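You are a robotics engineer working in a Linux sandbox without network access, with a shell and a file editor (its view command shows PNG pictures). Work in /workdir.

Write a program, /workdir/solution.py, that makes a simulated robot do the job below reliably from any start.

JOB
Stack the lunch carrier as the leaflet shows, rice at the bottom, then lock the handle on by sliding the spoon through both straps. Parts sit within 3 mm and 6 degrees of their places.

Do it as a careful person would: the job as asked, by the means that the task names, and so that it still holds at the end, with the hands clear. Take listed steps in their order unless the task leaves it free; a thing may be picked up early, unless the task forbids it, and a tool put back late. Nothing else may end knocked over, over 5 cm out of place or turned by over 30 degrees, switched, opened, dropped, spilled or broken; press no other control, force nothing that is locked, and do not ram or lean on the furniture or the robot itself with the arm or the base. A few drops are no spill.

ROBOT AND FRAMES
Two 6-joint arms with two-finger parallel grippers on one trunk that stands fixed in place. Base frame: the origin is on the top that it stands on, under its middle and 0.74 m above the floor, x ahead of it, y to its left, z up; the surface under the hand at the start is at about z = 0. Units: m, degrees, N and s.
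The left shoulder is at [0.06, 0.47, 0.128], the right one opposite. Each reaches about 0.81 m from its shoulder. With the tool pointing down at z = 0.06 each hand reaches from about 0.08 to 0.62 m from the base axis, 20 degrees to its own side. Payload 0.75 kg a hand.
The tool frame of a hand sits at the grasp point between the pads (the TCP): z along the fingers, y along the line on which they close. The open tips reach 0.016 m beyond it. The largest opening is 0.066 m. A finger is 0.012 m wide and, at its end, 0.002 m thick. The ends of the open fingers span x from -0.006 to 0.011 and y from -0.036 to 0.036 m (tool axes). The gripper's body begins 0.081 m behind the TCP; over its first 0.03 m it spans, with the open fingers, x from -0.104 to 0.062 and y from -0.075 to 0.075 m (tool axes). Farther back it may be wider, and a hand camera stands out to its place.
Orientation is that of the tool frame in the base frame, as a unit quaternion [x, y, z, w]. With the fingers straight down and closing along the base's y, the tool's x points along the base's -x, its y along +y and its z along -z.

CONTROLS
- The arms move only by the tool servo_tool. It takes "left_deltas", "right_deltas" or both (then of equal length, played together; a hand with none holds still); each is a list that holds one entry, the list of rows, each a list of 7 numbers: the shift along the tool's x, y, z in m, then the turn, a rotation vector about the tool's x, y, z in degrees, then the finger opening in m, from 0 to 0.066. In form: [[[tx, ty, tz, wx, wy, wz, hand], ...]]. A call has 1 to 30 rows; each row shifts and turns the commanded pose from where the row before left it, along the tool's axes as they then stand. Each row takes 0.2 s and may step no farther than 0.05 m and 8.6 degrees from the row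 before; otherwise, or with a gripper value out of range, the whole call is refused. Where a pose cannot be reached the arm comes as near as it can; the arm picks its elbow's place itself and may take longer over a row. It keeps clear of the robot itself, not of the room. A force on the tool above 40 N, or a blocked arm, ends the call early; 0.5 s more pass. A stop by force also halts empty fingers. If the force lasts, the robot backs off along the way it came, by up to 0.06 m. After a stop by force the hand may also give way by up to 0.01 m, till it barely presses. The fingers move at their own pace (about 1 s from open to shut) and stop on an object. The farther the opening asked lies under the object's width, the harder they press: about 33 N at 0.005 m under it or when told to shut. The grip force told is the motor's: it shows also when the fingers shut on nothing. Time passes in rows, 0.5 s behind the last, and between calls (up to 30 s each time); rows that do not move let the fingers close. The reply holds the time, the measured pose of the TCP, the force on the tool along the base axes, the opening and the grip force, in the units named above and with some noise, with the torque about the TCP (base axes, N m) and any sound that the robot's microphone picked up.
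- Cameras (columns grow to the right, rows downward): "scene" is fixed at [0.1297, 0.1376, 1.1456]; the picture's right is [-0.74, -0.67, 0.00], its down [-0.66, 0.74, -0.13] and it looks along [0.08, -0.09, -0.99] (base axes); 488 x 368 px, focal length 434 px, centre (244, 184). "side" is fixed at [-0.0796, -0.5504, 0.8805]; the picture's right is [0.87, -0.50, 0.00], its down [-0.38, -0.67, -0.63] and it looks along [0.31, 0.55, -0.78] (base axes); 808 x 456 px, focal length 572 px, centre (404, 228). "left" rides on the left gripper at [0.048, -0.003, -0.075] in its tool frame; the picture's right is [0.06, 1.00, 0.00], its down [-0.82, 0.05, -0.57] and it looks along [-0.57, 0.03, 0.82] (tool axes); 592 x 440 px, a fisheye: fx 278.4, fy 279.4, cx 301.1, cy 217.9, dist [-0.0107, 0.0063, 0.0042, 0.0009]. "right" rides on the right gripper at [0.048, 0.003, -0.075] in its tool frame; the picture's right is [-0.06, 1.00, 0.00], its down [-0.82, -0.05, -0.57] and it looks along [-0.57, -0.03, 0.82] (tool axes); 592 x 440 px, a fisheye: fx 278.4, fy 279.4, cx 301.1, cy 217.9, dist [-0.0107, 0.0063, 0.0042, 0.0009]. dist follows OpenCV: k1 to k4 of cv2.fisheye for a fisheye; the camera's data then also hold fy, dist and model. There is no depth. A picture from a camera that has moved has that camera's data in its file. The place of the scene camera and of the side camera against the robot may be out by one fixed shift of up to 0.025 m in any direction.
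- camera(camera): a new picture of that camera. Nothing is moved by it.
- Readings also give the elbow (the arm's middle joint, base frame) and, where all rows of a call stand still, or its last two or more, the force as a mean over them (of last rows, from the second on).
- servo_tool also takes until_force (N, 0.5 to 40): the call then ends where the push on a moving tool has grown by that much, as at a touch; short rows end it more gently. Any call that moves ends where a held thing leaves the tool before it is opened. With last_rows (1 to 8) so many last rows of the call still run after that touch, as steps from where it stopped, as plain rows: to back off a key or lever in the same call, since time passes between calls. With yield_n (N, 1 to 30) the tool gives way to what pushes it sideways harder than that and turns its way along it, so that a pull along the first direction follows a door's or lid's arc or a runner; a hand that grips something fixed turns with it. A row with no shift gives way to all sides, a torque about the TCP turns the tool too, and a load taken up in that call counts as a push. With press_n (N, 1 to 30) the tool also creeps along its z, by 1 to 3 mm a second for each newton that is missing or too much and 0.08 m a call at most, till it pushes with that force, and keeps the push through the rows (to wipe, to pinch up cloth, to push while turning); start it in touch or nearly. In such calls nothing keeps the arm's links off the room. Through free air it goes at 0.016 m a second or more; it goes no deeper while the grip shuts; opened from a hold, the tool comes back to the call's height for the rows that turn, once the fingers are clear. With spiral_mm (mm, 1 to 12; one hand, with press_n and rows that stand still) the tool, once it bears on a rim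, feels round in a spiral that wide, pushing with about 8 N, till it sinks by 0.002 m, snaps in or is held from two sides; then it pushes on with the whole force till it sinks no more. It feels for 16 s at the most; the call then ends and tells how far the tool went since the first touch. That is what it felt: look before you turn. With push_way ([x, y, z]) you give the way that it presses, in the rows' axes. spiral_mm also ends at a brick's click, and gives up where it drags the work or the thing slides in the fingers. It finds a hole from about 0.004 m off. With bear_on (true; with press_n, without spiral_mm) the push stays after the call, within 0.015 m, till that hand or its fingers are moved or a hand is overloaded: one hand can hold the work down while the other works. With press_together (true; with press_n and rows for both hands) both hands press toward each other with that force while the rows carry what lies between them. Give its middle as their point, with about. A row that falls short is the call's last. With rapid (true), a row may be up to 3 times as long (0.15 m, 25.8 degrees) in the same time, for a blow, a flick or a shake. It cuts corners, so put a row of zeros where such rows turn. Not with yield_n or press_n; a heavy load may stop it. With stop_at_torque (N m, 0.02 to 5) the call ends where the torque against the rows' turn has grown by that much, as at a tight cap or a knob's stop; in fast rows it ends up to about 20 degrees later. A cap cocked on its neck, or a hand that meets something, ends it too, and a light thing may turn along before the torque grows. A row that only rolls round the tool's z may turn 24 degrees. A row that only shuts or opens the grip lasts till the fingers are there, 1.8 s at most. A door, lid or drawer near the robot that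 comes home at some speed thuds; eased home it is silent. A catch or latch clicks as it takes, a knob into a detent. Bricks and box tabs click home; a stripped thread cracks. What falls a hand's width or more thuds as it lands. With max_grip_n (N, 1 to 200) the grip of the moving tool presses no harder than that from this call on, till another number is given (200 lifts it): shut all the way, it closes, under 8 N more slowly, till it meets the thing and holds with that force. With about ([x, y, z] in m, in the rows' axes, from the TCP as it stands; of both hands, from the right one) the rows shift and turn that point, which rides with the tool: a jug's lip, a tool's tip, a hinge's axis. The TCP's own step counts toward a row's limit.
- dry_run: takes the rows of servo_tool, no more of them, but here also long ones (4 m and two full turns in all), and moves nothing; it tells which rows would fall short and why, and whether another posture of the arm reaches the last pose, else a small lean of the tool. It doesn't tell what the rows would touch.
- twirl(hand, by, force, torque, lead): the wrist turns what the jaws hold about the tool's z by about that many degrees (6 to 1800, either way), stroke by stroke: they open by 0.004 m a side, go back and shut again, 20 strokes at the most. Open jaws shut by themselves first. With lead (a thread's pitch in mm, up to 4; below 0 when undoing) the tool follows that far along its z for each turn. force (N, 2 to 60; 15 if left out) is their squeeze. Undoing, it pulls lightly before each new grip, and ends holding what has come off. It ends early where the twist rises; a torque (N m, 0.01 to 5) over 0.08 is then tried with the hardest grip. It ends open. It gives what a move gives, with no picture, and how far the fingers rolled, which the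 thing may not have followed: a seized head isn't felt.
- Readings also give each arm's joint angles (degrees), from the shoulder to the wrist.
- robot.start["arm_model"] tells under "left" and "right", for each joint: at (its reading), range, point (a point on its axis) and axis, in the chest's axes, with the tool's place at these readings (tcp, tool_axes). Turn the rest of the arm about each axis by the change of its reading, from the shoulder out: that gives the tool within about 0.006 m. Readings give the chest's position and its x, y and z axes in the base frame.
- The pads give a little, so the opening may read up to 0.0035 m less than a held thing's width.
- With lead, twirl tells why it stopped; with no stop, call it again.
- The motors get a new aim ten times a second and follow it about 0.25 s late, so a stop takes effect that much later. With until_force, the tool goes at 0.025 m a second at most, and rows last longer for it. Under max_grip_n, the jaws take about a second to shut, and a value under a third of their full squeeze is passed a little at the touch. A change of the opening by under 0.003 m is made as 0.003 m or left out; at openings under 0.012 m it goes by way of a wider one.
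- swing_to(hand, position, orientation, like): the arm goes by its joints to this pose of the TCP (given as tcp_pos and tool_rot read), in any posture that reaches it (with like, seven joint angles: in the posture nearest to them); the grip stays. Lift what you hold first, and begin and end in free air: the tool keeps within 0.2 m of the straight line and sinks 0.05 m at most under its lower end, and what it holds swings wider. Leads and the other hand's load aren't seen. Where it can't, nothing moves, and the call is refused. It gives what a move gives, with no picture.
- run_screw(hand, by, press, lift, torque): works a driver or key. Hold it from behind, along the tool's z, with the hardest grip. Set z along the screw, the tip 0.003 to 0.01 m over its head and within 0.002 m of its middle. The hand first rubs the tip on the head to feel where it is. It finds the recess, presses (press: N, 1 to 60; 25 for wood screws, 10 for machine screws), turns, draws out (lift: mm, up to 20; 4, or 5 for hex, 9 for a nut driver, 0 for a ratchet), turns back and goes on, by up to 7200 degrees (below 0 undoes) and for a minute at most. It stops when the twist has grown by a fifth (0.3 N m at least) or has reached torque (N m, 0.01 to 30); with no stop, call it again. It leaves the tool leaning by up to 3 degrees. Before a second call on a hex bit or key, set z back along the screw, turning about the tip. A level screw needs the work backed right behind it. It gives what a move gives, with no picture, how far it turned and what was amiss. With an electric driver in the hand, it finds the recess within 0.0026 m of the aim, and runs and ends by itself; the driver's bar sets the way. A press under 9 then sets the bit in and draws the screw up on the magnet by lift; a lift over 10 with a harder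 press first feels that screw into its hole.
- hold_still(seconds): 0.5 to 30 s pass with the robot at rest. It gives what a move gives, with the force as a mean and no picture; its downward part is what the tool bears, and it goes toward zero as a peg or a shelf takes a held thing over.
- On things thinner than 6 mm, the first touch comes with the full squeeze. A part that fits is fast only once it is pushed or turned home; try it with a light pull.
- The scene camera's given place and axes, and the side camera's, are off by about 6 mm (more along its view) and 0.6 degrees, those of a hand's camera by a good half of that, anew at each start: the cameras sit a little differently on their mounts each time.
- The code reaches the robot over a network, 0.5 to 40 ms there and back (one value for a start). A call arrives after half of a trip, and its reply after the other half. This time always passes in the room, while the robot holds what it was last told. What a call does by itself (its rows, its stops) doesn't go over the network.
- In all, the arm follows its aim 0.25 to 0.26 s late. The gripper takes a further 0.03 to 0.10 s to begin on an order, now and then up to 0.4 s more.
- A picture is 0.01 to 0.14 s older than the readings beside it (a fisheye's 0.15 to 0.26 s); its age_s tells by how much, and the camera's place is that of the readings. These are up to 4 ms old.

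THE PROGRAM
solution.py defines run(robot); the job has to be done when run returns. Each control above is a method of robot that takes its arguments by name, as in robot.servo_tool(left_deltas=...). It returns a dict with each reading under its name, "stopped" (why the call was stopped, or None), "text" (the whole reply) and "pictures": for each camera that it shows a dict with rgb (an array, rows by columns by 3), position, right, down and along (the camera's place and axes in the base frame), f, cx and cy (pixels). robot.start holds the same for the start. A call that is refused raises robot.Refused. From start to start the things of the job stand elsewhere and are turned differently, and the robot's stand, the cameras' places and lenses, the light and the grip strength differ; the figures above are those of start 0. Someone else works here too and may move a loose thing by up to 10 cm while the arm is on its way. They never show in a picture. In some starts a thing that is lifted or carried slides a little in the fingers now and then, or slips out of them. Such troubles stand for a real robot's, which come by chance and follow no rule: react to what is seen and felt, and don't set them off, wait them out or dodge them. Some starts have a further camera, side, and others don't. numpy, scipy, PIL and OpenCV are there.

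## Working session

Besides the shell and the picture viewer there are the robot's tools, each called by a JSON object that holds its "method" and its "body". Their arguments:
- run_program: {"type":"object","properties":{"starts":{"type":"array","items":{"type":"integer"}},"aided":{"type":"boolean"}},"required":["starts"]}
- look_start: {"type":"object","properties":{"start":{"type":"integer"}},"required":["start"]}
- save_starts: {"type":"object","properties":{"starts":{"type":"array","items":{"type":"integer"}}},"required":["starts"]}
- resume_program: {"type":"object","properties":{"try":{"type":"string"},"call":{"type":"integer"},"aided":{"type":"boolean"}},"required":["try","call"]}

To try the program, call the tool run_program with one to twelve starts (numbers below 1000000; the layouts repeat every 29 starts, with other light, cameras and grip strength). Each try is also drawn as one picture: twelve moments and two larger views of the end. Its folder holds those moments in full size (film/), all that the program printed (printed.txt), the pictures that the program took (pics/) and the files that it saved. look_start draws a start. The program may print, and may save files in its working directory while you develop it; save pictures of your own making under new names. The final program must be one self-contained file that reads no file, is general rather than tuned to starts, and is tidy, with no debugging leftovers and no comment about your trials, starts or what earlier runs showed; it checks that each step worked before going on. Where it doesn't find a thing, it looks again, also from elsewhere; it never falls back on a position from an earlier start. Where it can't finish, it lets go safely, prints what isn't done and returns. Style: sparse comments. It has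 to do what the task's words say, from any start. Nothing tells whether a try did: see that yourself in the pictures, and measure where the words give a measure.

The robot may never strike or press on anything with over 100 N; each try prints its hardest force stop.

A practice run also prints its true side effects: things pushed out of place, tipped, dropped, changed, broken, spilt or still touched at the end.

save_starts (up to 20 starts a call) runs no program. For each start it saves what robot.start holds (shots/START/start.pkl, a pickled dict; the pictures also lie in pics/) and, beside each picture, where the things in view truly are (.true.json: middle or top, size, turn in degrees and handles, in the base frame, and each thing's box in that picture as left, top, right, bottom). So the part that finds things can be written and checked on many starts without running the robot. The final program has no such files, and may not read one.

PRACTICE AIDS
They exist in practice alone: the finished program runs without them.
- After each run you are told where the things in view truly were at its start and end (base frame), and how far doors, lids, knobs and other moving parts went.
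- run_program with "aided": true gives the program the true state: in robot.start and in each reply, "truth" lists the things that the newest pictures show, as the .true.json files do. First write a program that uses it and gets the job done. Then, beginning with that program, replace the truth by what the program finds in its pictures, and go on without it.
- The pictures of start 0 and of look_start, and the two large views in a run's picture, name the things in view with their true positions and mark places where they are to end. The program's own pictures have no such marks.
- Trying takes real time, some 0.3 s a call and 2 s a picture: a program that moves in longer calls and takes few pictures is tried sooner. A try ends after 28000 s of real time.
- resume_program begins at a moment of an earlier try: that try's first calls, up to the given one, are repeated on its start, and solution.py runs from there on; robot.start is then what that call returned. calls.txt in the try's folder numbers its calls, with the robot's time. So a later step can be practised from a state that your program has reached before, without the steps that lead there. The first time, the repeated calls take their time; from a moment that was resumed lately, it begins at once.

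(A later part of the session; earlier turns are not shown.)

```bash
cd /workdir && cat src/j_job.py
```

```text
ORDER = (*FOODS, 'lid', 'handle', 'spoon')
STAND = np.array([0.28, 0.04])
STRAP_TOP, PLATE_TOP = 0.248, 0.2323
SEATS = {**{food: 0.004 + 0.04 * i for i, food in enumerate(FOODS)}, 'lid': 0.205, 'handle': 0.229}
TURNS = {TIER: (0, 180), LID: range(0, 360, 15), HANDLE: (0, 180), SPOON: (0,)}
# The spoon's tip along the straps' line and above the handle's plate, and its dip in degrees.
SPOON_WAY = ((-0.1, 0.009, 0), (-0.08, 0.009, 0.5), (-0.067, 0.008, 1), (-0.066, 0.003, 1), (-0.066, 0, 1), (-0.052, 0, 0.7),
             (0, 0, 0.5), (0.051, 0, 0.4), (0.067, 0, 0.3), (0.078, 0, 0), (0.078, 0, 0))
SHOVED = np.r_[0.0045, 0.0045, 0, 0, 0, 3 * DEG]
ROCKED = spread(0.7, 2)
THREADED = np.r_[0.004, spread(1, 0.4)[1:]]


def way_in(part, turn):
    """The poses, against the frame's axis, by which a part goes in; the last is its place."""
    if part.shape is SPOON:
        return [flat(tip, 0, PLATE_TOP + above, 180) @ turned(EY, -dip) @ pose(EX * 0.1008) for tip, above, dip in SPOON_WAY]
    seat = SEATS[part.name]
    heights = {TIER: (STRAP_TOP - 0.022, seat + 0.012), LID: (seat + 0.01,), HANDLE: (STRAP_TOP + 0.004, STRAP_TOP - 0.01)}
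    return [flat(0, 0, z, turn) for z in (STRAP_TOP + 0.009, *heights[part.shape], seat)]


class Job(Handler):
    """The steps of the leaflet."""

    stand, turn, stacked, rightings, aside = None, None, 0, 0, 0.0

    @property
    def frame(self):
        return self.named('frame')

    def carrier(self):
        """The frame and the parts that were seen to sit on it, from the bottom up."""
        return [self.frame, *map(self.named, ORDER[:self.stacked])]

    def axis(self):
        """The frame's level pose, with its x along the straps away from the right shoulder."""
        F = levelled(self.frame.pose(), self.frame.pose()[2, 3])
        return F if F[:3, 0] @ (F[:3, 3] - self.right.shoulder) > 0 else F @ turned(EZ, 180)

    def against_axis(self, part):
        return inv(self.axis()) @ part.pose()

    def courses(self, part, turns):
        ways = [way_in(part, turn) for turn in turns]
        return [[self.axis() @ P for P in (way[0], way[len(way) // 2], way[-1])] for way in ways]

    def seated(self, part):
        T, place, points = self.against_axis(part), way_in(part, 0)[-1], part.shape.balls[:, :3]
        askew = part.shape.period and abs(wrap(yaw_of(T) - yaw_of(place), part.shape.period)) > 5
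        rise = (carry(T, points) - carry(place, points))[:, 2]
        return not askew and np.linalg.norm(gap(T, place)[:2]) < 0.0032 and rise.max() < 0.0035 and rise.min() > -0.006

    def engaged(self, part):
        """Whether a part is on its way into the carrier, or in it."""
        x, y, z = self.against_axis(part)[:3, 3]
        if part.shape is SPOON:
            return -0.2 < x < 0.05 and abs(y) < 0.02 and z > 0.2
        return part is not self.frame and np.hypot(x, y) < 0.03

    def slacks(self, thing):
        threaded = thing.shape is SPOON and self.engaged(thing) and self.against_axis(thing)[0, 3] > -0.158
        return (THREADED,) if threaded else super().slacks(thing)

    def sees_carrier(self, view, slack=SHOVED):
        fits = [self.see(view, self.frame, slack=slack)] + [self.see(view, part, slack=ROCKED) for part in self.carrier()[1:][-1:]]
        return sum(fit.found.sum() for fit in fits) > 0.33 * sum(fit.extent for fit in fits) + 3

    def stand_frame(self):
        """Sets the empty frame where both arms reach it, with its straps in line with the right arm."""
        self.find_carrier()
        frame = self.frame
        spots, now = self.spots(frame, 0.014), levelled(frame.pose(), frame.pose()[2, 3])
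        cost = np.linalg.norm((spots[:, :2] - STAND) * (0.6, 1), axis=1) + 10 * spots[:, 2]
        for arm in self.arms:
            self.park(self.other(arm))
            for spot in spots[np.argsort(cost)[:12]]:
                turn = wrap(bearing(spot - self.right.shoulder) - yaw_of(now), 180)
                for by in (turn, turn - 180 * np.sign(turn)):
                    shift = np.r_[spot - now[:3, 3], 0, 0, by * DEG]
                    course, end = [raised(nudged(now, t * shift), 0.012) for t in np.linspace(0, 1, 30)], nudged(now, shift)
                    chosen = self.choose(arm, frame, now, GRIPS[FRAME], [course + [raised(end, 0.055)]])
                    if chosen and np.abs(np.diff(arm.joints(np.array(course) @ chosen[0]), axis=0)).max() < 30 * DEG:
                        return self.move_frame(arm, chosen[0], course, end)
        raise Trouble('the frame has no place to stand')

    def move_frame(self, arm, grip, course, end):
        self.take(arm, self.frame, grip)
        arm.glide(arm.holding(course[0]), 0.005)
        arm.play(arm.joints(arm.holding(np.array(course))))
        arm.glide(arm.holding(raised(end, -0.002)), 0.004, free=False)
        self.let_go(arm, None, end, UPRIGHT)
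        self.stand = end
        arm.grip(OPEN)
        self.see(self.picture(arm), self.frame)
        if not (self.sees_carrier(self.look_at(arm, self.frame)) and self.stands()):
            raise Trouble('the frame does not stand where it was set')

    def stands(self):
        if self.stand is None:
            return False
        T = inv(self.stand) @ self.frame.pose()
        return np.linalg.norm(T[:2, 3]) < 0.018 and abs(wrap(yaw_of(T), 180)) < 10

    def lift(self, arm):
        """Takes the held thing off the table, or out of the carrier the way it goes in."""
        thing = arm.held
        if self.engaged(thing):
            x, _, z = (way_in(thing, 0)[0] - self.against_axis(thing))[:3, 3]
            way = x * self.axis()[:3, 0] if thing.shape is SPOON else max(0, z) * EZ
            arm.glide(pose(way) @ arm.tool.pose(), 0.006, free=False)
        elif thing.pose()[2, 3] < 0.04:
            arm.glide(raised(arm.tool.pose(), 0.05))

    def relay(self, part, arm, courses):
        """Has a part set down where the arm can take it along one of the courses."""
        spots, choice = self.spots(part, 0.03), ANY_RIM_GRIPS if part.shape is TIER else GRIPS[part.shape]
        spots[:, 2] -= min(0, part.shape.balls[:, 2].min())
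        for helper in (self.other(arm), arm):
            self.park(self.other(helper))
            reach = np.max([np.linalg.norm(spots[:, :2] - a.shoulder[:2], axis=1) for a in (arm, helper)], 0)
            for spot in spots[np.argsort(np.maximum(reach, 0.36) + self.rng.uniform(0, 0.01, len(spots)))[:15]]:
                places = [flat(*spot, bearing(spot - arm.shoulder) + yaw) for yaw in (90, 270, 120, 300, 60, 240, 0, 180)]
                places = [P for P in places if self.choose(arm, part, P, GRIPS[part.shape], courses)]
                chosen = places and self.choose(helper, part, part.pose(), choice, [[raised(P, 0.04), P] for P in places])
                if chosen:
                    self.take(helper, part, chosen[0])
                    self.lift(helper)
                    self.check_load(helper)
                    return self.set_down(helper, chosen[1][-1])
        raise Trouble(f'the {part.name} is out of reach')

    def fetch(self, arm, part):
        """Takes a part up with a grip that allows it to go in, and notes its turn against the frame's axis."""
        self.turn = None
        for _ in range(3):
            self.park(self.other(arm))
            courses = self.courses(part, TURNS[part.shape])
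            chosen = self.choose(arm, part, part.pose(), GRIPS[part.shape], courses)
            if chosen:
                self.turn = yaw_of(inv(self.axis()) @ chosen[1][-1])
                self.take(arm, part, chosen[0])
                self.lift(arm)
                return self.check_load(arm)
            self.relay(part, arm, courses)
        raise Trouble(f'the {part.name} is out of reach')

    def post(self, arm, part):
        """Sets the other hand where it sees a part go in and is out of the arm's way."""
        looker, toward = self.other(arm), yaw_of(self.axis())
        keep_off = list(arm.balls(arm.joints(arm.holding(np.array(self.courses(part, [self.turn])[0])))))
        if part.shape is TIER:
            points, pick = FRAME.balls[:, :3], ((0.18, 0.28), (45, 75), (toward + 30, toward + 75))
        else:
            points = mm(np.vstack([block((-70, -59, 0, 59, 70), (-15, 15), (230, 245)), block([0], (0, 14, 27), (280, 300))]))
            pick = (0.09, 0.15), (30, 55), (toward - 115, toward - 65)
        self.vantage(looker, carry(self.axis(), points), np.ones(len(points)), *pick, 0, keep_off)
        if not self.sees_carrier(self.picture(looker), 3 * SHOVED):
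            raise Trouble('the carrier is not where it was')

    def watch(self, arm):
        """Looks at the load and the carrier with both hands."""
        own, others = self.picture(arm), self.picture(self.other(arm))
        if not self.sees_load(arm, own):
            raise Trouble(f'the {arm.held.name} is not seen in the fingers')
        if not self.sees_carrier(others):
            raise Trouble('the carrier is not where it was')
        self.see(others, arm.held)
        self.sees_carrier(own, None)
        note('rel', arm.held, self.frame)

    def balance(self, arm, place):
        """Lowers the handle gently onto the straps' narrow shoulders, midway between them."""
        for i in range(25):
            arm.glide(arm.holding(self.axis() @ raised(place, 0.0025)), 0.003)
            if i == 0:
                self.watch(arm)
            x, y, z = gap(self.against_axis(arm.held), place)[:3]
            if abs(x) < 0.001 and abs(y) < 0.0002:
                break
        note('rel', arm.held, self.frame)
        arm.glide(raised(arm.tool.pose(), -z), 0.001, free=False)
        self.aside = self.against_axis(arm.held)[1, 3]
        note('centred', i, (place[:3, 3] * 1000).round(1), round(self.aside * 1000, 2))

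    def insert(self, arm, part, way):
        """Takes the held part along a way, looking at it and setting it right at each stage, and lets go at its end."""
        def goal(P):
            return arm.holding(self.axis() @ P)

        *stages, place = way
        for i, stage in enumerate(stages):
            arm.glide(goal(stage), np.clip(arm.miss(goal(stage)) / 12, 0.003, 0.008))
            self.watch(arm)
            if i and arm.miss(goal(stage)) > 0.005:
                raise Trouble(f'the {part.name} is caught on its way in')
            for _ in range(3):
                if arm.miss(goal(stage)) < 0.0015:
                    break
                arm.settle(goal(stage), 0.0011, 6)
                self.watch(arm)
        if part.shape is HANDLE:
            self.balance(arm, place)
        else:
            arm.glide(goal(raised(place, -0.001 if part.shape is SPOON else -0.0035)), 0.003, free=False)
            self.watch(arm)
        if not self.seated(part):
            raise Trouble(f'the {part.name} does not go home')
        self.let_go(arm, self.frame, self.axis() @ place, 2 * BUILT)

    def inspect(self, part, hands):
        self.stacked = ORDER.index(part.name)
        views = [self.picture(hand) for hand in hands]
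        for view in views:
            self.sees_carrier(view)
        seen = [self.see(view, part, slack=self.slacks(part)[0]).good for view in views]
        note('rel', part, self.frame)
        if not (any(seen) and self.seated(part)):
            raise Trouble(f'the {part.name} does not sit in its place')
        self.stacked += 1

    def fit(self, part, offset):
        arm = self.left if part.shape is TIER else self.right
        if not (self.stacked or self.stands() or self.engaged(part)):
            if arm.held:
                self.set_down(arm, part.home)
            self.stand_frame()
        if not arm.held:
            self.fetch(arm, part)
        self.post(arm, part)
        way = pose(offset) @ np.array(way_in(part, self.turn))
        self.travel(arm, arm.holding(self.axis() @ way[0]))
        self.insert(arm, part, way)
        self.inspect(part, (arm, self.other(arm)))
        if part.shape is TIER:
            arm.glide(raised(arm.tool.pose(), STRAP_TOP - 0.03 - SEATS[part.name]), 0.02)

    def handle_leans(self):
        handle = self.named('handle')
        handle.loosen(ROCKED)
        for hand in self.arms:
            self.see(self.picture(hand), handle)
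        note('rel', handle, self.frame)
        return tilt_of(self.against_axis(handle)) > 2

    def right_handle(self):
        """Sets a leaning handle level, with its plate a little away from the side that it leans to."""
        self.rightings += 1
        arm, handle = self.right, self.named('handle')
        self.park(self.left)
        T = self.against_axis(handle)
        self.turn = 180 * round(yaw_of(T) / 180)
        place = flat(0, np.clip(self.aside - 0.0005 * np.sign(T[1, 2]), -0.001, 0.001), SEATS['handle'], self.turn)
        chosen = self.choose(arm, handle, handle.pose(), GRIPS[HANDLE], self.courses(handle, [self.turn]))
        if not chosen:
            raise Trouble('the leaning handle is out of reach')
        self.take(arm, handle, chosen[0])
        self.post(arm, handle)
        self.insert(arm, handle, [raised(place, 0.003), place])

    def clear(self, arm, keep):
        """Gets a hand clear of everything; what it still holds is put back, unless it may keep a sound grip."""
        arm.pause()
        thing = arm.held
        if thing and grips(arm, thing) and thing not in self.carrier()[1:]:
            self.lift(arm)
            if not (keep and self.sees_load(arm, self.picture(arm))):
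                self.set_down(arm, thing.home)
            return
        if thing:
            arm.held = None
            if thing is self.frame:
                thing.put(None, levelled(thing.pose()), UPRIGHT)
            elif self.engaged(thing):
                T = thing.pose()
                thing.put(self.frame, T if thing.shape is SPOON else levelled(T, self.axis()[2, 3] + SEATS[thing.name]), SLID)
            else:
                thing.put(None, levelled(thing.pose(), RESTS[thing.shape][0]), NEW)
        if arm.asked == 0:
            arm.grip(min(OPEN, arm.opening + 0.012))
        if self.room(arm, arm.q[None])[0] < 0.015:
            arm.retreat(0.04)

    def find_carrier(self):
        """Looks at the frame and, where it has been moved, for it."""
        for widen in (0, 3, 8, 8) if self.stacked else (0,):
            with self.above(OVER_FRAME if widen else OVER_PARTS):
                view = self.look_at(self.lookers(self.frame)[0], self.frame)
            if widen:
                self.frame.loosen(widen * SHOVED)
                self.see(view, self.carrier()[-1], 0.4)
            if self.sees_carrier(view, 3 * SHOVED):
                return
        self.find_again(self.frame)

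    def recover(self, keep):
        """Gets the hands clear after a trouble, and looks where things are now."""
        for arm in self.arms:
            self.clear(arm, keep and self.turn is not None and arm.held is not self.frame)
        self.find_carrier()
        part = self.handled
        if part is None or part in self.carrier() or any(arm.held for arm in self.arms):
            return
        if self.engaged(part) and any(self.see(self.look_at(hand, part), part, 0.4, 2 * SLID).good for hand in self.lookers(part)):
            self.stacked += int(self.seated(part))
        else:
            part.put(None, levelled(part.pose()), NEW)
            self.find_again(part)

    def do(self):
        self.survey()
        note('surveyed')
        troubles = 0
        for _ in range(40):
            try:
                if troubles:
                    self.recover(keep=troubles % 3 > 0)
                if self.rightings < {7: 5, 8: 8}.get(self.stacked, 0) and not self.right.held and self.handle_leans():
                    self.right_handle()
                elif self.stacked < len(ORDER):
                    self.fit(self.named(ORDER[self.stacked]), self.rng.normal(0, 0.001, 3) * (troubles > 1))
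                else:
                    self.park(self.right)
                    return self.inspect(self.named('spoon'), [self.left])
                troubles = 0
            except Trouble as trouble:
                print(trouble)
                note('TROUBLE', trouble)
                troubles += 1
                if troubles == 10:
                    return

    def leave(self):
        """Lets go of anything that is held and takes the hands away."""
        def lower(arm):
            arm.glide(arm.holding(levelled(arm.held.pose(), 0.006)), 0.005, free=False)

        for arm in self.arms:
            if arm.held or arm.asked == 0:
                attempt(self.clear, arm, False)
            if arm.held:
                attempt(lower, arm)
                attempt(self.let_go, arm, None, arm.held.pose(), NEW)
        for arm in self.arms[::-1]:
            attempt(self.park, arm)


def attempt(action, *arguments):
    try:
        action(*arguments)
    except Trouble as trouble:
        print(trouble)


def run(robot):
    job = Job(robot)
    attempt(job.do)
    job.leave()
    undone = ORDER[job.stacked:]
    print('not in place: ' + ', '.join(undone) if undone else 'the carrier is stacked and locked')
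```

```bash
cd /workdir && cat src/i_handler.py
```

```text
PAD = 0.004
MOVED = np.r_[0.012, 0.012, 0.002, 2 * DEG, 2 * DEG, 8 * DEG]
SLID = spread(3, 4)
BUILT = spread(0.7, 0.5)


def pinch(point, closing, depth, lean=0.0, roll=0.0):
    """A grip on a point that lies depth beyond the TCP, closing along a bearing; lean turns it about that line, roll across it."""
    return pose(point) @ turned(EZ, closing - 90) @ DOWN @ turned(EY, lean) @ turned(EX, roll) @ pose((-PAD, 0, -depth))


def rim_grips(offsets):
    return [(abs(offset) / 10 + abs(lean) / 6, pinch(0.0528 * heading(side + offset) + 0.045 * EZ, side + offset + flip, 0.003, lean))
            for side in (90, 270) for offset in offsets for flip in (0, 180) for lean in (0, -10, 10)]


GRIPS = {
    TIER: rim_grips((0, -6, 6, -12, 12)),
    FRAME: [(abs(lean) / 10, pinch((x, 0, 0.226), closing, 0.0, lean))
            for x in (-0.0593, 0.0593) for closing in (0, 180) for lean in (0, -15, 15, -30, 30)],
    LID: [(lean / 10, pinch((0, 0, 0.019), closing, 0.009, lean)) for closing in range(0, 360, 15) for lean in (15, 22, 29, 36)],
    HANDLE: [(abs(roll) / 10, pinch((0, 0, 0.05), closing, 0.002, 0, roll)) for closing in (0, 180) for roll in range(-42, 43, 6)],
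    SPOON: [(abs(lean) / 10 + cost, pinch((0.0783, 0, 0.002), 270, depth, lean))
            for cost, depth in ((0, 0.008), (7, 0.0125)) for lean in (0, -10, 10)]}
ANY_RIM_GRIPS = rim_grips((0, -20, 20, -40, 40))
OPENINGS = {TIER: 0.026, FRAME: 0.03, LID: 0.046, HANDLE: 0.044, SPOON: 0.048}
WIDTHS = {TIER: (0.0015, 0.007), FRAME: (0.001, 0.007), LID: (0.016, 0.026), HANDLE: (0.009, 0.018), SPOON: (0.022, 0.031)}


def grips(arm, thing):
    low, high = WIDTHS[thing.shape]
    return low < arm.opening < high


class Handler(Scout):
    """Takes things up and sets them down."""

    handled = None

    def merit(self, arm, tools, thing):
        """How comfortably an arm takes each row of tool poses; below zero it cannot."""
        q = arm.joints(np.array(tools))
        merit = np.minimum(leeway(q).min(1) - 1, 10)
        for i in np.flatnonzero(merit > 0):
            merit[i] = min(merit[i], 1000 * self.room(arm, q[i], thing, OPENINGS[thing.shape]).min())
        return merit

    def choose(self, arm, thing, T, choice, courses):
        """The best of a choice of grips on a thing at T, and the course (poses of the thing) that it allows; or None."""
        standoff = 0.062 if thing.shape is FRAME else 0.08
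        picks = self.merit(arm, [[T @ G, backed(T @ G, standoff), raised(T @ G, standoff)] for _, G in choice], thing)
        options = []
        for (cost, G), pick in zip(choice, picks):
            if pick > 0:
                for course, place in zip(courses, self.merit(arm, [[P @ G for P in course] for course in courses], thing)):
                    if place > 0:
                        options.append((min(pick, place) + 0.2 * (pick + place) - cost + self.rng.normal(0, 0.2), G, course))
        return max(options, key=lambda option: option[0])[1:] if options else None

    def spots(self, thing, margin):
        """Points where a thing can stand free, wholly on the table or on a board."""
        points = block(np.arange(0.12, 0.44, 0.01), np.arange(-0.36, 0.5, 0.01), [0.01])
        footprint = max(0.058, np.hypot(*thing.shape.balls[:, :2].T).max() - 0.01)
        free = np.min([np.linalg.norm(points - p * (1, 1, 0), axis=1) - r
                       for p, r in ((EZ, 0.08), (self.left.shoulder, 0.14), (self.right.shoulder, 0.14))], 0) > footprint
        rests = np.zeros(len(points))
        for other in self.things:
            local = carry(inv(levelled(other.pose())), points)
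            if other.shape is BOARD:
                beyond = np.abs(local[:, :2]) - other.shape.pieces[0].points[:, :2].max(0)
                inside = beyond.max(1) < -footprint
                free &= inside | (np.linalg.norm(beyond.clip(0), axis=1) > footprint + 0.004)
                rests[inside] = BOARD.level
            elif other is not thing:
                free &= np.linalg.norm(local[:, None, :2] - other.shape.balls[:, :2], axis=2).min(1) > footprint + margin
        return np.c_[points[:, :2], rests][free]

    def park(self, arm):
        outward = heading(-25 if arm is self.left else 25)
        self.travel(arm, pointing(arm.shoulder * (1, 1, 0) + 0.3 * outward + 0.22 * EZ, bearing(outward)))

    def take(self, arm, thing, grip):
        """Brings the open fingers round a thing in stages, looking whether it is still there, and shuts them."""
        note('take', thing.name, arm.side, 'q', (arm.joints(thing.pose() @ grip) / DEG).round())
        self.handled = thing
        stages = (0.062, 0.04, 0.0) if thing.shape is FRAME else (0.08, 0.03, 0.0)
        self.travel(arm, backed(thing.pose() @ grip, stages[0]))
        arm.grip(OPEN)
        for before, distance in zip(stages, stages[1:]):
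            fit = self.see(self.picture(arm), thing, slack=MOVED)
            if not fit.good or fit.jumped and (fit.share < 0.45 or np.linalg.norm(fit.shift[:3]) > 0.008):
                raise Trouble(f'the {thing.name} is not where it was')
            arm.grip(OPENINGS[thing.shape])
            if distance == 0:
                arm.settle(backed(thing.pose() @ grip, before - 0.005), 0.002, 2)
            arm.glide(backed(thing.pose() @ grip, distance))
        arm.settle(thing.pose() @ grip, 0.0014, 3)
        arm.grip(0.0)
        note('gripped', arm.opening)
        if not grips(arm, thing):
            raise Trouble(f'the fingers have missed the {thing.name}')
        if thing.parent is None:
            thing.home = thing.pose()
        arm.held, arm.pivot = thing, carry(grip, (PAD, 0, 0.006))
        thing.put(arm.tool, thing.pose(), BUILT)
        thing.loosen(SLID, arm.pivot)

    def slacks(self, thing):
        """How far a thing may have slid, first a little and then a lot."""
        return SLID, 3 * SLID

    def sees_load(self, arm, view):
        """Measures how the held thing sits in the fingers."""
        arm.held.loosen(spread(0.2, 0.3), arm.pivot)
        return grips(arm, arm.held) and any(self.see(view, arm.held, 0.27, slack, arm.pivot).good for slack in self.slacks(arm.held))

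    def check_load(self, arm):
        if not self.sees_load(arm, self.picture(arm)):
            raise Trouble(f'the {arm.held.name} is not seen in the fingers')

    def let_go(self, arm, parent, T, sigma):
        thing, arm.held = arm.held, None
        thing.put(parent, T, sigma)
        arm.grip(OPENINGS[thing.shape])
        arm.retreat(0.055 if thing.shape is FRAME else 0.032)

    def set_down(self, arm, T):
        thing = arm.held
        self.travel(arm, arm.holding(raised(T, 0.03)))
        self.sees_load(arm, self.picture(arm))
        arm.glide(arm.holding(raised(T, 0.008)))
        arm.settle(arm.holding(raised(T, 0.008)), 0.002, 2)
        arm.glide(arm.holding(raised(T, -0.002)), 0.004, free=False)
        self.let_go(arm, None, T, UPRIGHT if thing.shape is FRAME else LYING)
        self.see(self.picture(arm), thing)
```

```bash
cd /workdir && cat src/c_vision.py src/d_belief.py
```

```text
def faint(colours):
    """The squared contrast of an edge that is only half believed; less in the shade."""
    return 120 * np.minimum(1, (colours.mean(-1) + 20) / 140) ** 2


def edge_maps(image, clear):
    """For each of 12 directions, how plainly an edge of that direction runs through each pixel."""
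    gx, gy = (cv2.Sobel(image, cv2.CV_32F, *d, scale=0.125) for d in ((1, 0), (0, 1)))
    xx, xy, yy = (cv2.GaussianBlur((a * b).sum(2), (0, 0), 0.5) for a, b in ((gx, gx), (gx, gy), (gy, gy)))
    maps, floor = [], faint(cv2.blur(image, (5, 5)))
    for a in np.arange(12) * np.pi / 12:
        across = xx * float(np.cos(a) ** 2) + xy * float(np.sin(2 * a)) + yy * float(np.sin(a) ** 2)
        maps.append(across / (across + 6 * (xx + yy - across) + floor) * clear)
    return (255 * np.array(maps)).astype(np.uint8)


def widened(maps, reach):
    disc = cv2.getStructuringElement(cv2.MORPH_ELLIPSE, (2 * reach + 1,) * 2)
    return np.array([cv2.GaussianBlur(cv2.dilate(m, disc), (0, 0), 0.6 * reach) for m in maps])


def direction_bins(way):
    return np.rint(np.arctan2(way[..., 0], -way[..., 1]) * 12 / np.pi).astype(int) % 12


class View:
    """One fisheye picture with its pose T, the pixels that are clear and the things that stand in its way."""

    def __init__(self, picture):
        axes = np.array([picture['right'], picture['down'], picture['along']]).T
        self.T = pose(picture['position'], Rotation.from_matrix(axes).as_matrix())
        self.f = np.array([picture['f'], picture['fy']], float)
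        self.c = np.array([picture['cx'], picture['cy']], float) - 0.5
        self.k = [*np.array(picture['dist'], float)[::-1], 1.0]
        self.image = cv2.GaussianBlur(np.asarray(picture['rgb'], np.float32)[..., :3], (0, 0), 0.6)
        h, w = self.image.shape[:2]
        self.clear = np.zeros((h, w), np.uint8)
        self.clear[2:-2, 2:-2] = 1
        y, x = np.ogrid[:h, :w]
        self.clear[np.hypot(x - self.c[0], y - self.c[1]) > 1.03 * self.f[0]] = 0
        self.screens, self.balls = [], np.zeros((0, 4))
        self.maps = {}

    def lens(self, X):
        """Pixels of points in the camera's axes."""
        r = np.hypot(X[..., 0], X[..., 1]) + 1e-12
        t = np.minimum(np.arctan2(r, X[..., 2]), 1.5)
        return X[..., :2] * (t * np.polyval(self.k, t * t) / r)[..., None] * self.f + self.c

    def pixels(self, points):
        return self.lens(carry(inv(self.T), points))

    def index(self, uv):
        h, w = self.clear.shape
        return np.rint(uv[..., 1]).clip(0, h - 1).astype(int), np.rint(uv[..., 0]).clip(0, w - 1).astype(int)

    def sample(self, uv):
        uv = uv.astype(np.float32)
        return cv2.remap(self.image, uv[..., 0], uv[..., 1], cv2.INTER_LINEAR, borderMode=cv2.BORDER_REPLICATE)

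    def silhouette(self, shape, T, grow):
        mask = np.zeros_like(self.clear)
        for piece in shape.pieces:
            points = np.linspace(piece.ends[:, 0], piece.ends[:, 1], 8).reshape(-1, 3)
            X = carry(inv(self.T) @ T, points)
            X = X[X[:, 2] > 0]
            if len(X) > 2:
                cv2.fillConvexPoly(mask, cv2.convexHull(np.rint(self.lens(X)).astype(np.int32)), 1)
        return cv2.dilate(mask, np.ones((2 * grow + 1,) * 2, np.uint8)) > 0

    def shows(self, points):
        eye = self.T[:3, 3]
        free = self.clear[self.index(self.pixels(points))] > 0
        free &= ~behind(points, eye, self.balls)
        for shape, T in self.screens:
            near = free & behind(points, eye, np.r_[carry(T, shape.middle), shape.radius][None])
            if near.any():
                free[near] = ~shape.hides(carry(inv(T), points[near]), carry(inv(T), eye), -3e-4)
        return free

    def outline(self, shape, T, step=4.0):
        """The shape's unhidden edge points, about step pixels apart, in its own frame."""
        rows = shape.outline(carry(inv(T), self.T[:3, 3]), step / self.f[0])
        return rows[self.shows(carry(T, rows[:, :3]))]

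    def scores(self, outline, poses, reach):
        """The mean edge response within reach pixels of an outline, for many poses at once."""
        if not self.maps:
            self.maps[0] = edge_maps(self.image, self.clear)
        if reach not in self.maps:
            self.maps[reach] = widened(self.maps[0], reach)
        points, tangents, weights = outline[:, :3], outline[:, 3:6], outline[:, 6]
        seen = inv(self.T) @ poses
        X = points @ seen[:, :3, :3].transpose(0, 2, 1) + seen[:, None, :3, 3]
        uv = self.lens(X)
        way = self.lens(X + 1e-3 * tangents @ seen[:, :3, :3].transpose(0, 2, 1)) - uv
        return self.maps[reach][(direction_bins(way), *self.index(uv))] @ weights / (255 * weights.sum())

    def motion(self, outline, T):
        """An outline's pixels, its directions there, and how fast a nudge of T moves it across itself."""
        arm, R = outline[:, :3] @ T[:3, :3].T, self.T[:3, :3]
        X = (arm + T[:3, 3] - self.T[:3, 3]) @ R
        uv = self.lens(X)
        slope = np.stack([self.lens(X + 1e-5 * row) - uv for row in R], -1) / 1e-5
        way = unit(np.einsum('nij,nj->ni', slope, outline[:, 3:6] @ T[:3, :3].T))
        push = np.einsum('ni,nij->nj', way[:, ::-1] * (1, -1), slope)
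        return uv, way, np.c_[push, np.cross(arm, push)]

    def match(self, uv, way, width):
        """How far across each outline point the nearest edge lies, and how far to trust that."""
        s = np.arange(-np.ceil(2.5 * width + 2), np.ceil(2.5 * width + 2) + 0.1, 0.5)
        line = uv[:, None] + (way[:, ::-1] * (1, -1))[:, None] * s[:, None]
        before, middle, after = (self.sample(line + way[:, None] * k) for k in (-1.3, 0, 1.3))
        profile = (before + middle + after) / 3
        edge = np.linalg.norm(profile[:, 2:] - profile[:, :-2], axis=2)
        skew = np.linalg.norm(after - before, axis=2)[:, 2:-2] / 2.6
        a, b, c = edge[:, :-2], edge[:, 1:-1], edge[:, 2:]
        peak = (b > a) & (b >= c)
        at = s[2:-2] + 0.25 * (a - c) / np.minimum(a + c - 2 * b, -1e-6) * peak
        vote = b * b / (b * b + 6 * skew * skew + faint(profile[:, 2:-2])) * peak * np.exp(-0.5 * (at / width) ** 2)
        best = vote.argmax(1)[:, None]
        return np.take_along_axis(at, best, 1)[:, 0], vote.max(1) ** 2 / (vote.sum(1) + 1e-6)


def behind(points, eye, balls):
    """Which points have one of the balls (x, y, z, radius) between them and the eye."""
    rays, centres = points - eye, balls[:, :3] - eye
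    length = (rays * rays).sum(1)[:, None]
    along = rays @ centres.T
    t = (along / length).clip(0, 1)
    return ((centres * centres).sum(1) - 2 * t * along + t * t * length < balls[:, 3] ** 2).any(1)


class Fit:
    """A pose drawn onto a picture's edges, with its information and the share of its outline that was found."""

    def __init__(self, view, shape, T, prior, stiffness, widths, outline=None):
        self.information, self.share, self.extent = np.zeros((6, 6)), 0.0, 0.0
        self.found, self.shown = np.zeros((2, shape.parts))
        outline = view.outline(shape, T) if outline is None else outline
        if len(outline) >= 8:
            for width in widths:
                uv, way, J = view.motion(outline, T)
                offset, trust = view.match(uv, way, width)
                weight = outline[:, 6] * trust / (1.5 * width) ** 2
                self.information = J.T @ (J * weight[:, None])
                pull = J.T @ (weight * offset) - stiffness @ gap(T, prior)
                T = nudged(T, np.linalg.solve(self.information + stiffness, pull))
            self.found, self.shown = (np.bincount(outline[:, 7].astype(int), outline[:, 6] * w, shape.parts) for w in (trust, 1))
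            self.extent = self.shown.sum()
            self.share = self.found.sum() / self.extent
            self.centre = carry(T, np.average(outline[:, :3], 0, outline[:, 6]))
        self.T, self.shift = T, gap(T, prior)
        self.surprise = self.shift @ stiffness @ self.shift
        self.value = self.share - 0.003 * self.surprise


def scatter(T, steps):
    poses = np.tile(T, (len(steps), 1, 1))
    poses[:, :3, :3] = spin(steps[:, 3:]) @ T[:3, :3]
    poses[:, :3, 3] += steps[:, :3]
    return poses


def locate(view, shape, guess, covariance):
    """The best fit among the poses that a guess and its covariance allow."""
    rng = np.random.default_rng(0)
    stiffness = np.linalg.inv(covariance)
    outline = view.outline(shape, guess)
    if len(outline) < 8:
        return Fit(view, shape, guess, guess, stiffness, (), outline)
    J = view.motion(outline, guess)[2]
    squares, basis = eigh(J.T @ J / len(J), stiffness)
    travel = np.sqrt(squares.clip(1e-6))
    starts = [guess]
    if travel.max() > 1.2:
        coarse = rng.permutation(outline)[:130]
        reaches = (4, 2, 2, 1) if travel.max() > 5 else (2, 1)
        count = int(np.clip(20 * np.prod(np.maximum(1, 3 * travel / reaches[0])), 100, 4000))
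        steps = rng.normal(size=(count, 6)) * 1.2 * (travel > 0.5)
        for reach in reaches:
            value = view.scores(coarse, scatter(guess, steps @ basis.T), reach) - 0.003 * (steps ** 2).sum(1)
            best, rest = [], steps[np.argsort(-value)]
            while len(rest) and len(best) < 14:
                best.append(rest[0])
                rest = rest[np.linalg.norm((rest - rest[0]) * travel, axis=1) > reach]
            jitter = rng.normal(size=(len(best), 40, 6)) * np.minimum(0.6, 0.5 * reach / travel)
            jitter[:, 0] = 0
            steps = (np.array(best)[:, None] + jitter).reshape(-1, 6)
        starts += [nudged(guess, basis @ b) for b in best[:5]]
    fit = max((Fit(view, shape, T, guess, stiffness, (1.5, 1.5, 1.2, 1, 1, 0.8), outline) for T in starts), key=lambda f: f.value)
    return Fit(view, shape, fit.T, guess, stiffness, (1, 0.8, 0.8, 0.8))


def sweep(views, shape, rest, count):
    """Likely poses of a shape that lies flat at height rest, anywhere on the table that the views leave open."""
    cell, pad = 0.002, 110
    xs, ys = np.arange(0.02, 0.64, cell), np.arange(-0.56, 0.72, cell)
    grid = np.stack([*np.meshgrid(xs, ys), np.full((len(ys), len(xs)), rest + shape.level)], -1)
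    maps, clear = np.zeros((12, len(ys), len(xs)), np.float32), np.zeros((len(ys), len(xs)), np.float32)
    for view in views:
        uv, steep = view.pixels(grid), -unit(grid - view.T[:3, 3])[..., 2]
        weight = (view.open[view.index(uv)] * (steep > 0.5) * steep ** 2).astype(np.float32)
        maps += widened(edge_maps(view.sample(uv), cv2.erode(np.float32(weight > 0), None)), 1) * weight
        clear += weight
    if not clear.any():
        return []
    rows, columns = (np.flatnonzero(clear.any(axis)) for axis in (1, 0))
    window = np.s_[rows[0]:rows[-1] + 1, columns[0]:columns[-1] + 1]
    maps = np.pad((maps / 255 / np.maximum(clear, 0.25))[(slice(None), *window)], ((0, 0), (pad, pad), (pad, pad)))
    grid, clear = grid[window], np.pad(clear[window] > 0, pad)
    h, w = grid.shape[:2]

    edges = shape.outline(EZ * 10, 2e-4)
    edges = edges[(np.abs(edges[:, 2] - shape.level) < 0.004) & (np.abs(edges[:, 5]) < 0.5)]
    edges = edges[np.searchsorted(np.cumsum(edges[:, 6]), (np.arange(90) + 0.5) / 90 * edges[:, 6].sum())]
    parts = [edges[chosen] for chosen in (edges[:, 7] == 0, edges[:, 7] > 0) if chosen.sum() > 10]
    round_ = np.ptp(np.hypot(edges[:, 0], edges[:, 1])) < 0.01
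    best, best_yaw = np.zeros((h, w), np.float32), np.zeros((h, w))
    for yaw in [0] if round_ else np.arange(0, shape.period, 0.2 / shape.radius):
        R = turned(EZ, yaw)
        total = np.ones((h, w), np.float32)
        for part in parts:
            hits, seen = np.zeros((h, w), np.float32), np.zeros((h, w), np.uint8)
            for (j, i), k in zip(np.rint(carry(R, part[:, :3])[:, :2] / cell).astype(int) + pad, direction_bins(carry(R, part[:, 3:6]))):
                hits += maps[k, i:i + h, j:j + w]
                seen += clear[i:i + h, j:j + w]
            total *= (hits / np.maximum(seen, np.float32(0.75 * len(part)))) ** (1 / len(parts))
        best_yaw[total > best] = yaw
        best = np.maximum(best, total)

    found = []
    while len(found) < count and best.max() > 0.2:
        i, j = np.unravel_index(best.argmax(), best.shape)
        best[max(0, i - 8):i + 9, max(0, j - 8):j + 9] = 0
        T = flat(*grid[i, j, :2], rest, best_yaw[i, j])
        found.append(best_turn(views, shape, T) if round_ and shape.period else T)
    return found


def best_turn(views, shape, T):
    """T, turned about its axis to where the lugs or straps are seen."""
    poses = [T @ turned(EZ, yaw) for yaw in range(0, 180, 3)]
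    sticking_out = Shape([p for p in shape.pieces if p.part > 0])
    found, shown = np.zeros((2, len(poses)))
    for view in views:
        for i, P in enumerate(poses if view.shows(carry(T, shape.balls[:, :3])).mean() > 0.2 else []):
            outline = view.outline(sticking_out, P, 5.0)
            outline = outline[~shape.pieces[0].hides(outline[:, :3], carry(inv(P), view.T[:3, 3]), 0.001)]
            if len(outline):
                found[i] += view.scores(outline, P[None], 1)[0] * outline[:, 6].sum()
                shown[i] += outline[:, 6].sum()
    return poses[int(np.argmax(found / (shown + 12)))]


class Belief:
    """One Kalman filter over the arms' errors, the cameras' mounts and the poses of all things."""

    def __init__(self):
        self.P = np.zeros((0, 0))
        self.members = []

    def join(self, member, sigma):
        self.P = block_diag(self.P, np.diag(sigma ** 2))
        self.members.append(member)
        return slice(len(self.P) - len(sigma), len(self.P))

    def fade(self, block, keep):
        self.P[block] *= keep
        self.P[:, block] *= keep

    def update(self, H, information, pull):
        gain = self.P @ H.T @ np.linalg.inv(np.eye(6) + information @ H @ self.P @ H.T)
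        self.P -= gain @ information @ H @ self.P
        self.P = (self.P + self.P.T) / 2
        step = gain @ pull
        for member in self.members:
            member.correct(step[member.block])


class Node:
    """A pose that rides on a parent, or stands in the base frame."""

    def __init__(self, belief, parent, local, sigma, shape=None, name=''):
        self.belief, self.parent, self.local, self.shape, self.name = belief, parent, local, shape, name
        self.block = belief.join(self, sigma)

    def pose(self):
        return self.parent.pose() @ self.local if self.parent else self.local

    def slopes(self, point):
        """How the filter's entries nudge this pose, about a point."""
        H = self.parent.slopes(point) if self.parent else np.zeros((6, len(self.belief.P)))
        R = self.parent.pose()[:3, :3] if self.parent else np.eye(3)
        H[:, self.block] = lever(point - self.pose()[:3, 3]) @ block_diag(R, R)
        return H

    def correct(self, step):
        self.local = nudged(self.local, step)

    def put(self, parent, T, sigma):
        self.parent, self.local = parent, inv(parent.pose()) @ T if parent else T
        self.belief.fade(self.block, 0.0)
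        self.loosen(sigma)

    def loosen(self, sigma, about=None):
        """Allows for a nudge that was not seen, about the node's origin or a point in its own frame."""
        L = np.eye(6) if about is None else lever(-self.local[:3, :3] @ about)
        if self.shape is SPOON:
            # It lies level and keeps its roll between flat pads, which pictures tell poorly.
            L[:, 3:] -= np.outer(L[:, 3:] @ self.local[:3, 0], self.local[:3, 0])
        self.belief.P[self.block, self.block] += L @ np.diag(sigma ** 2) @ L.T
```

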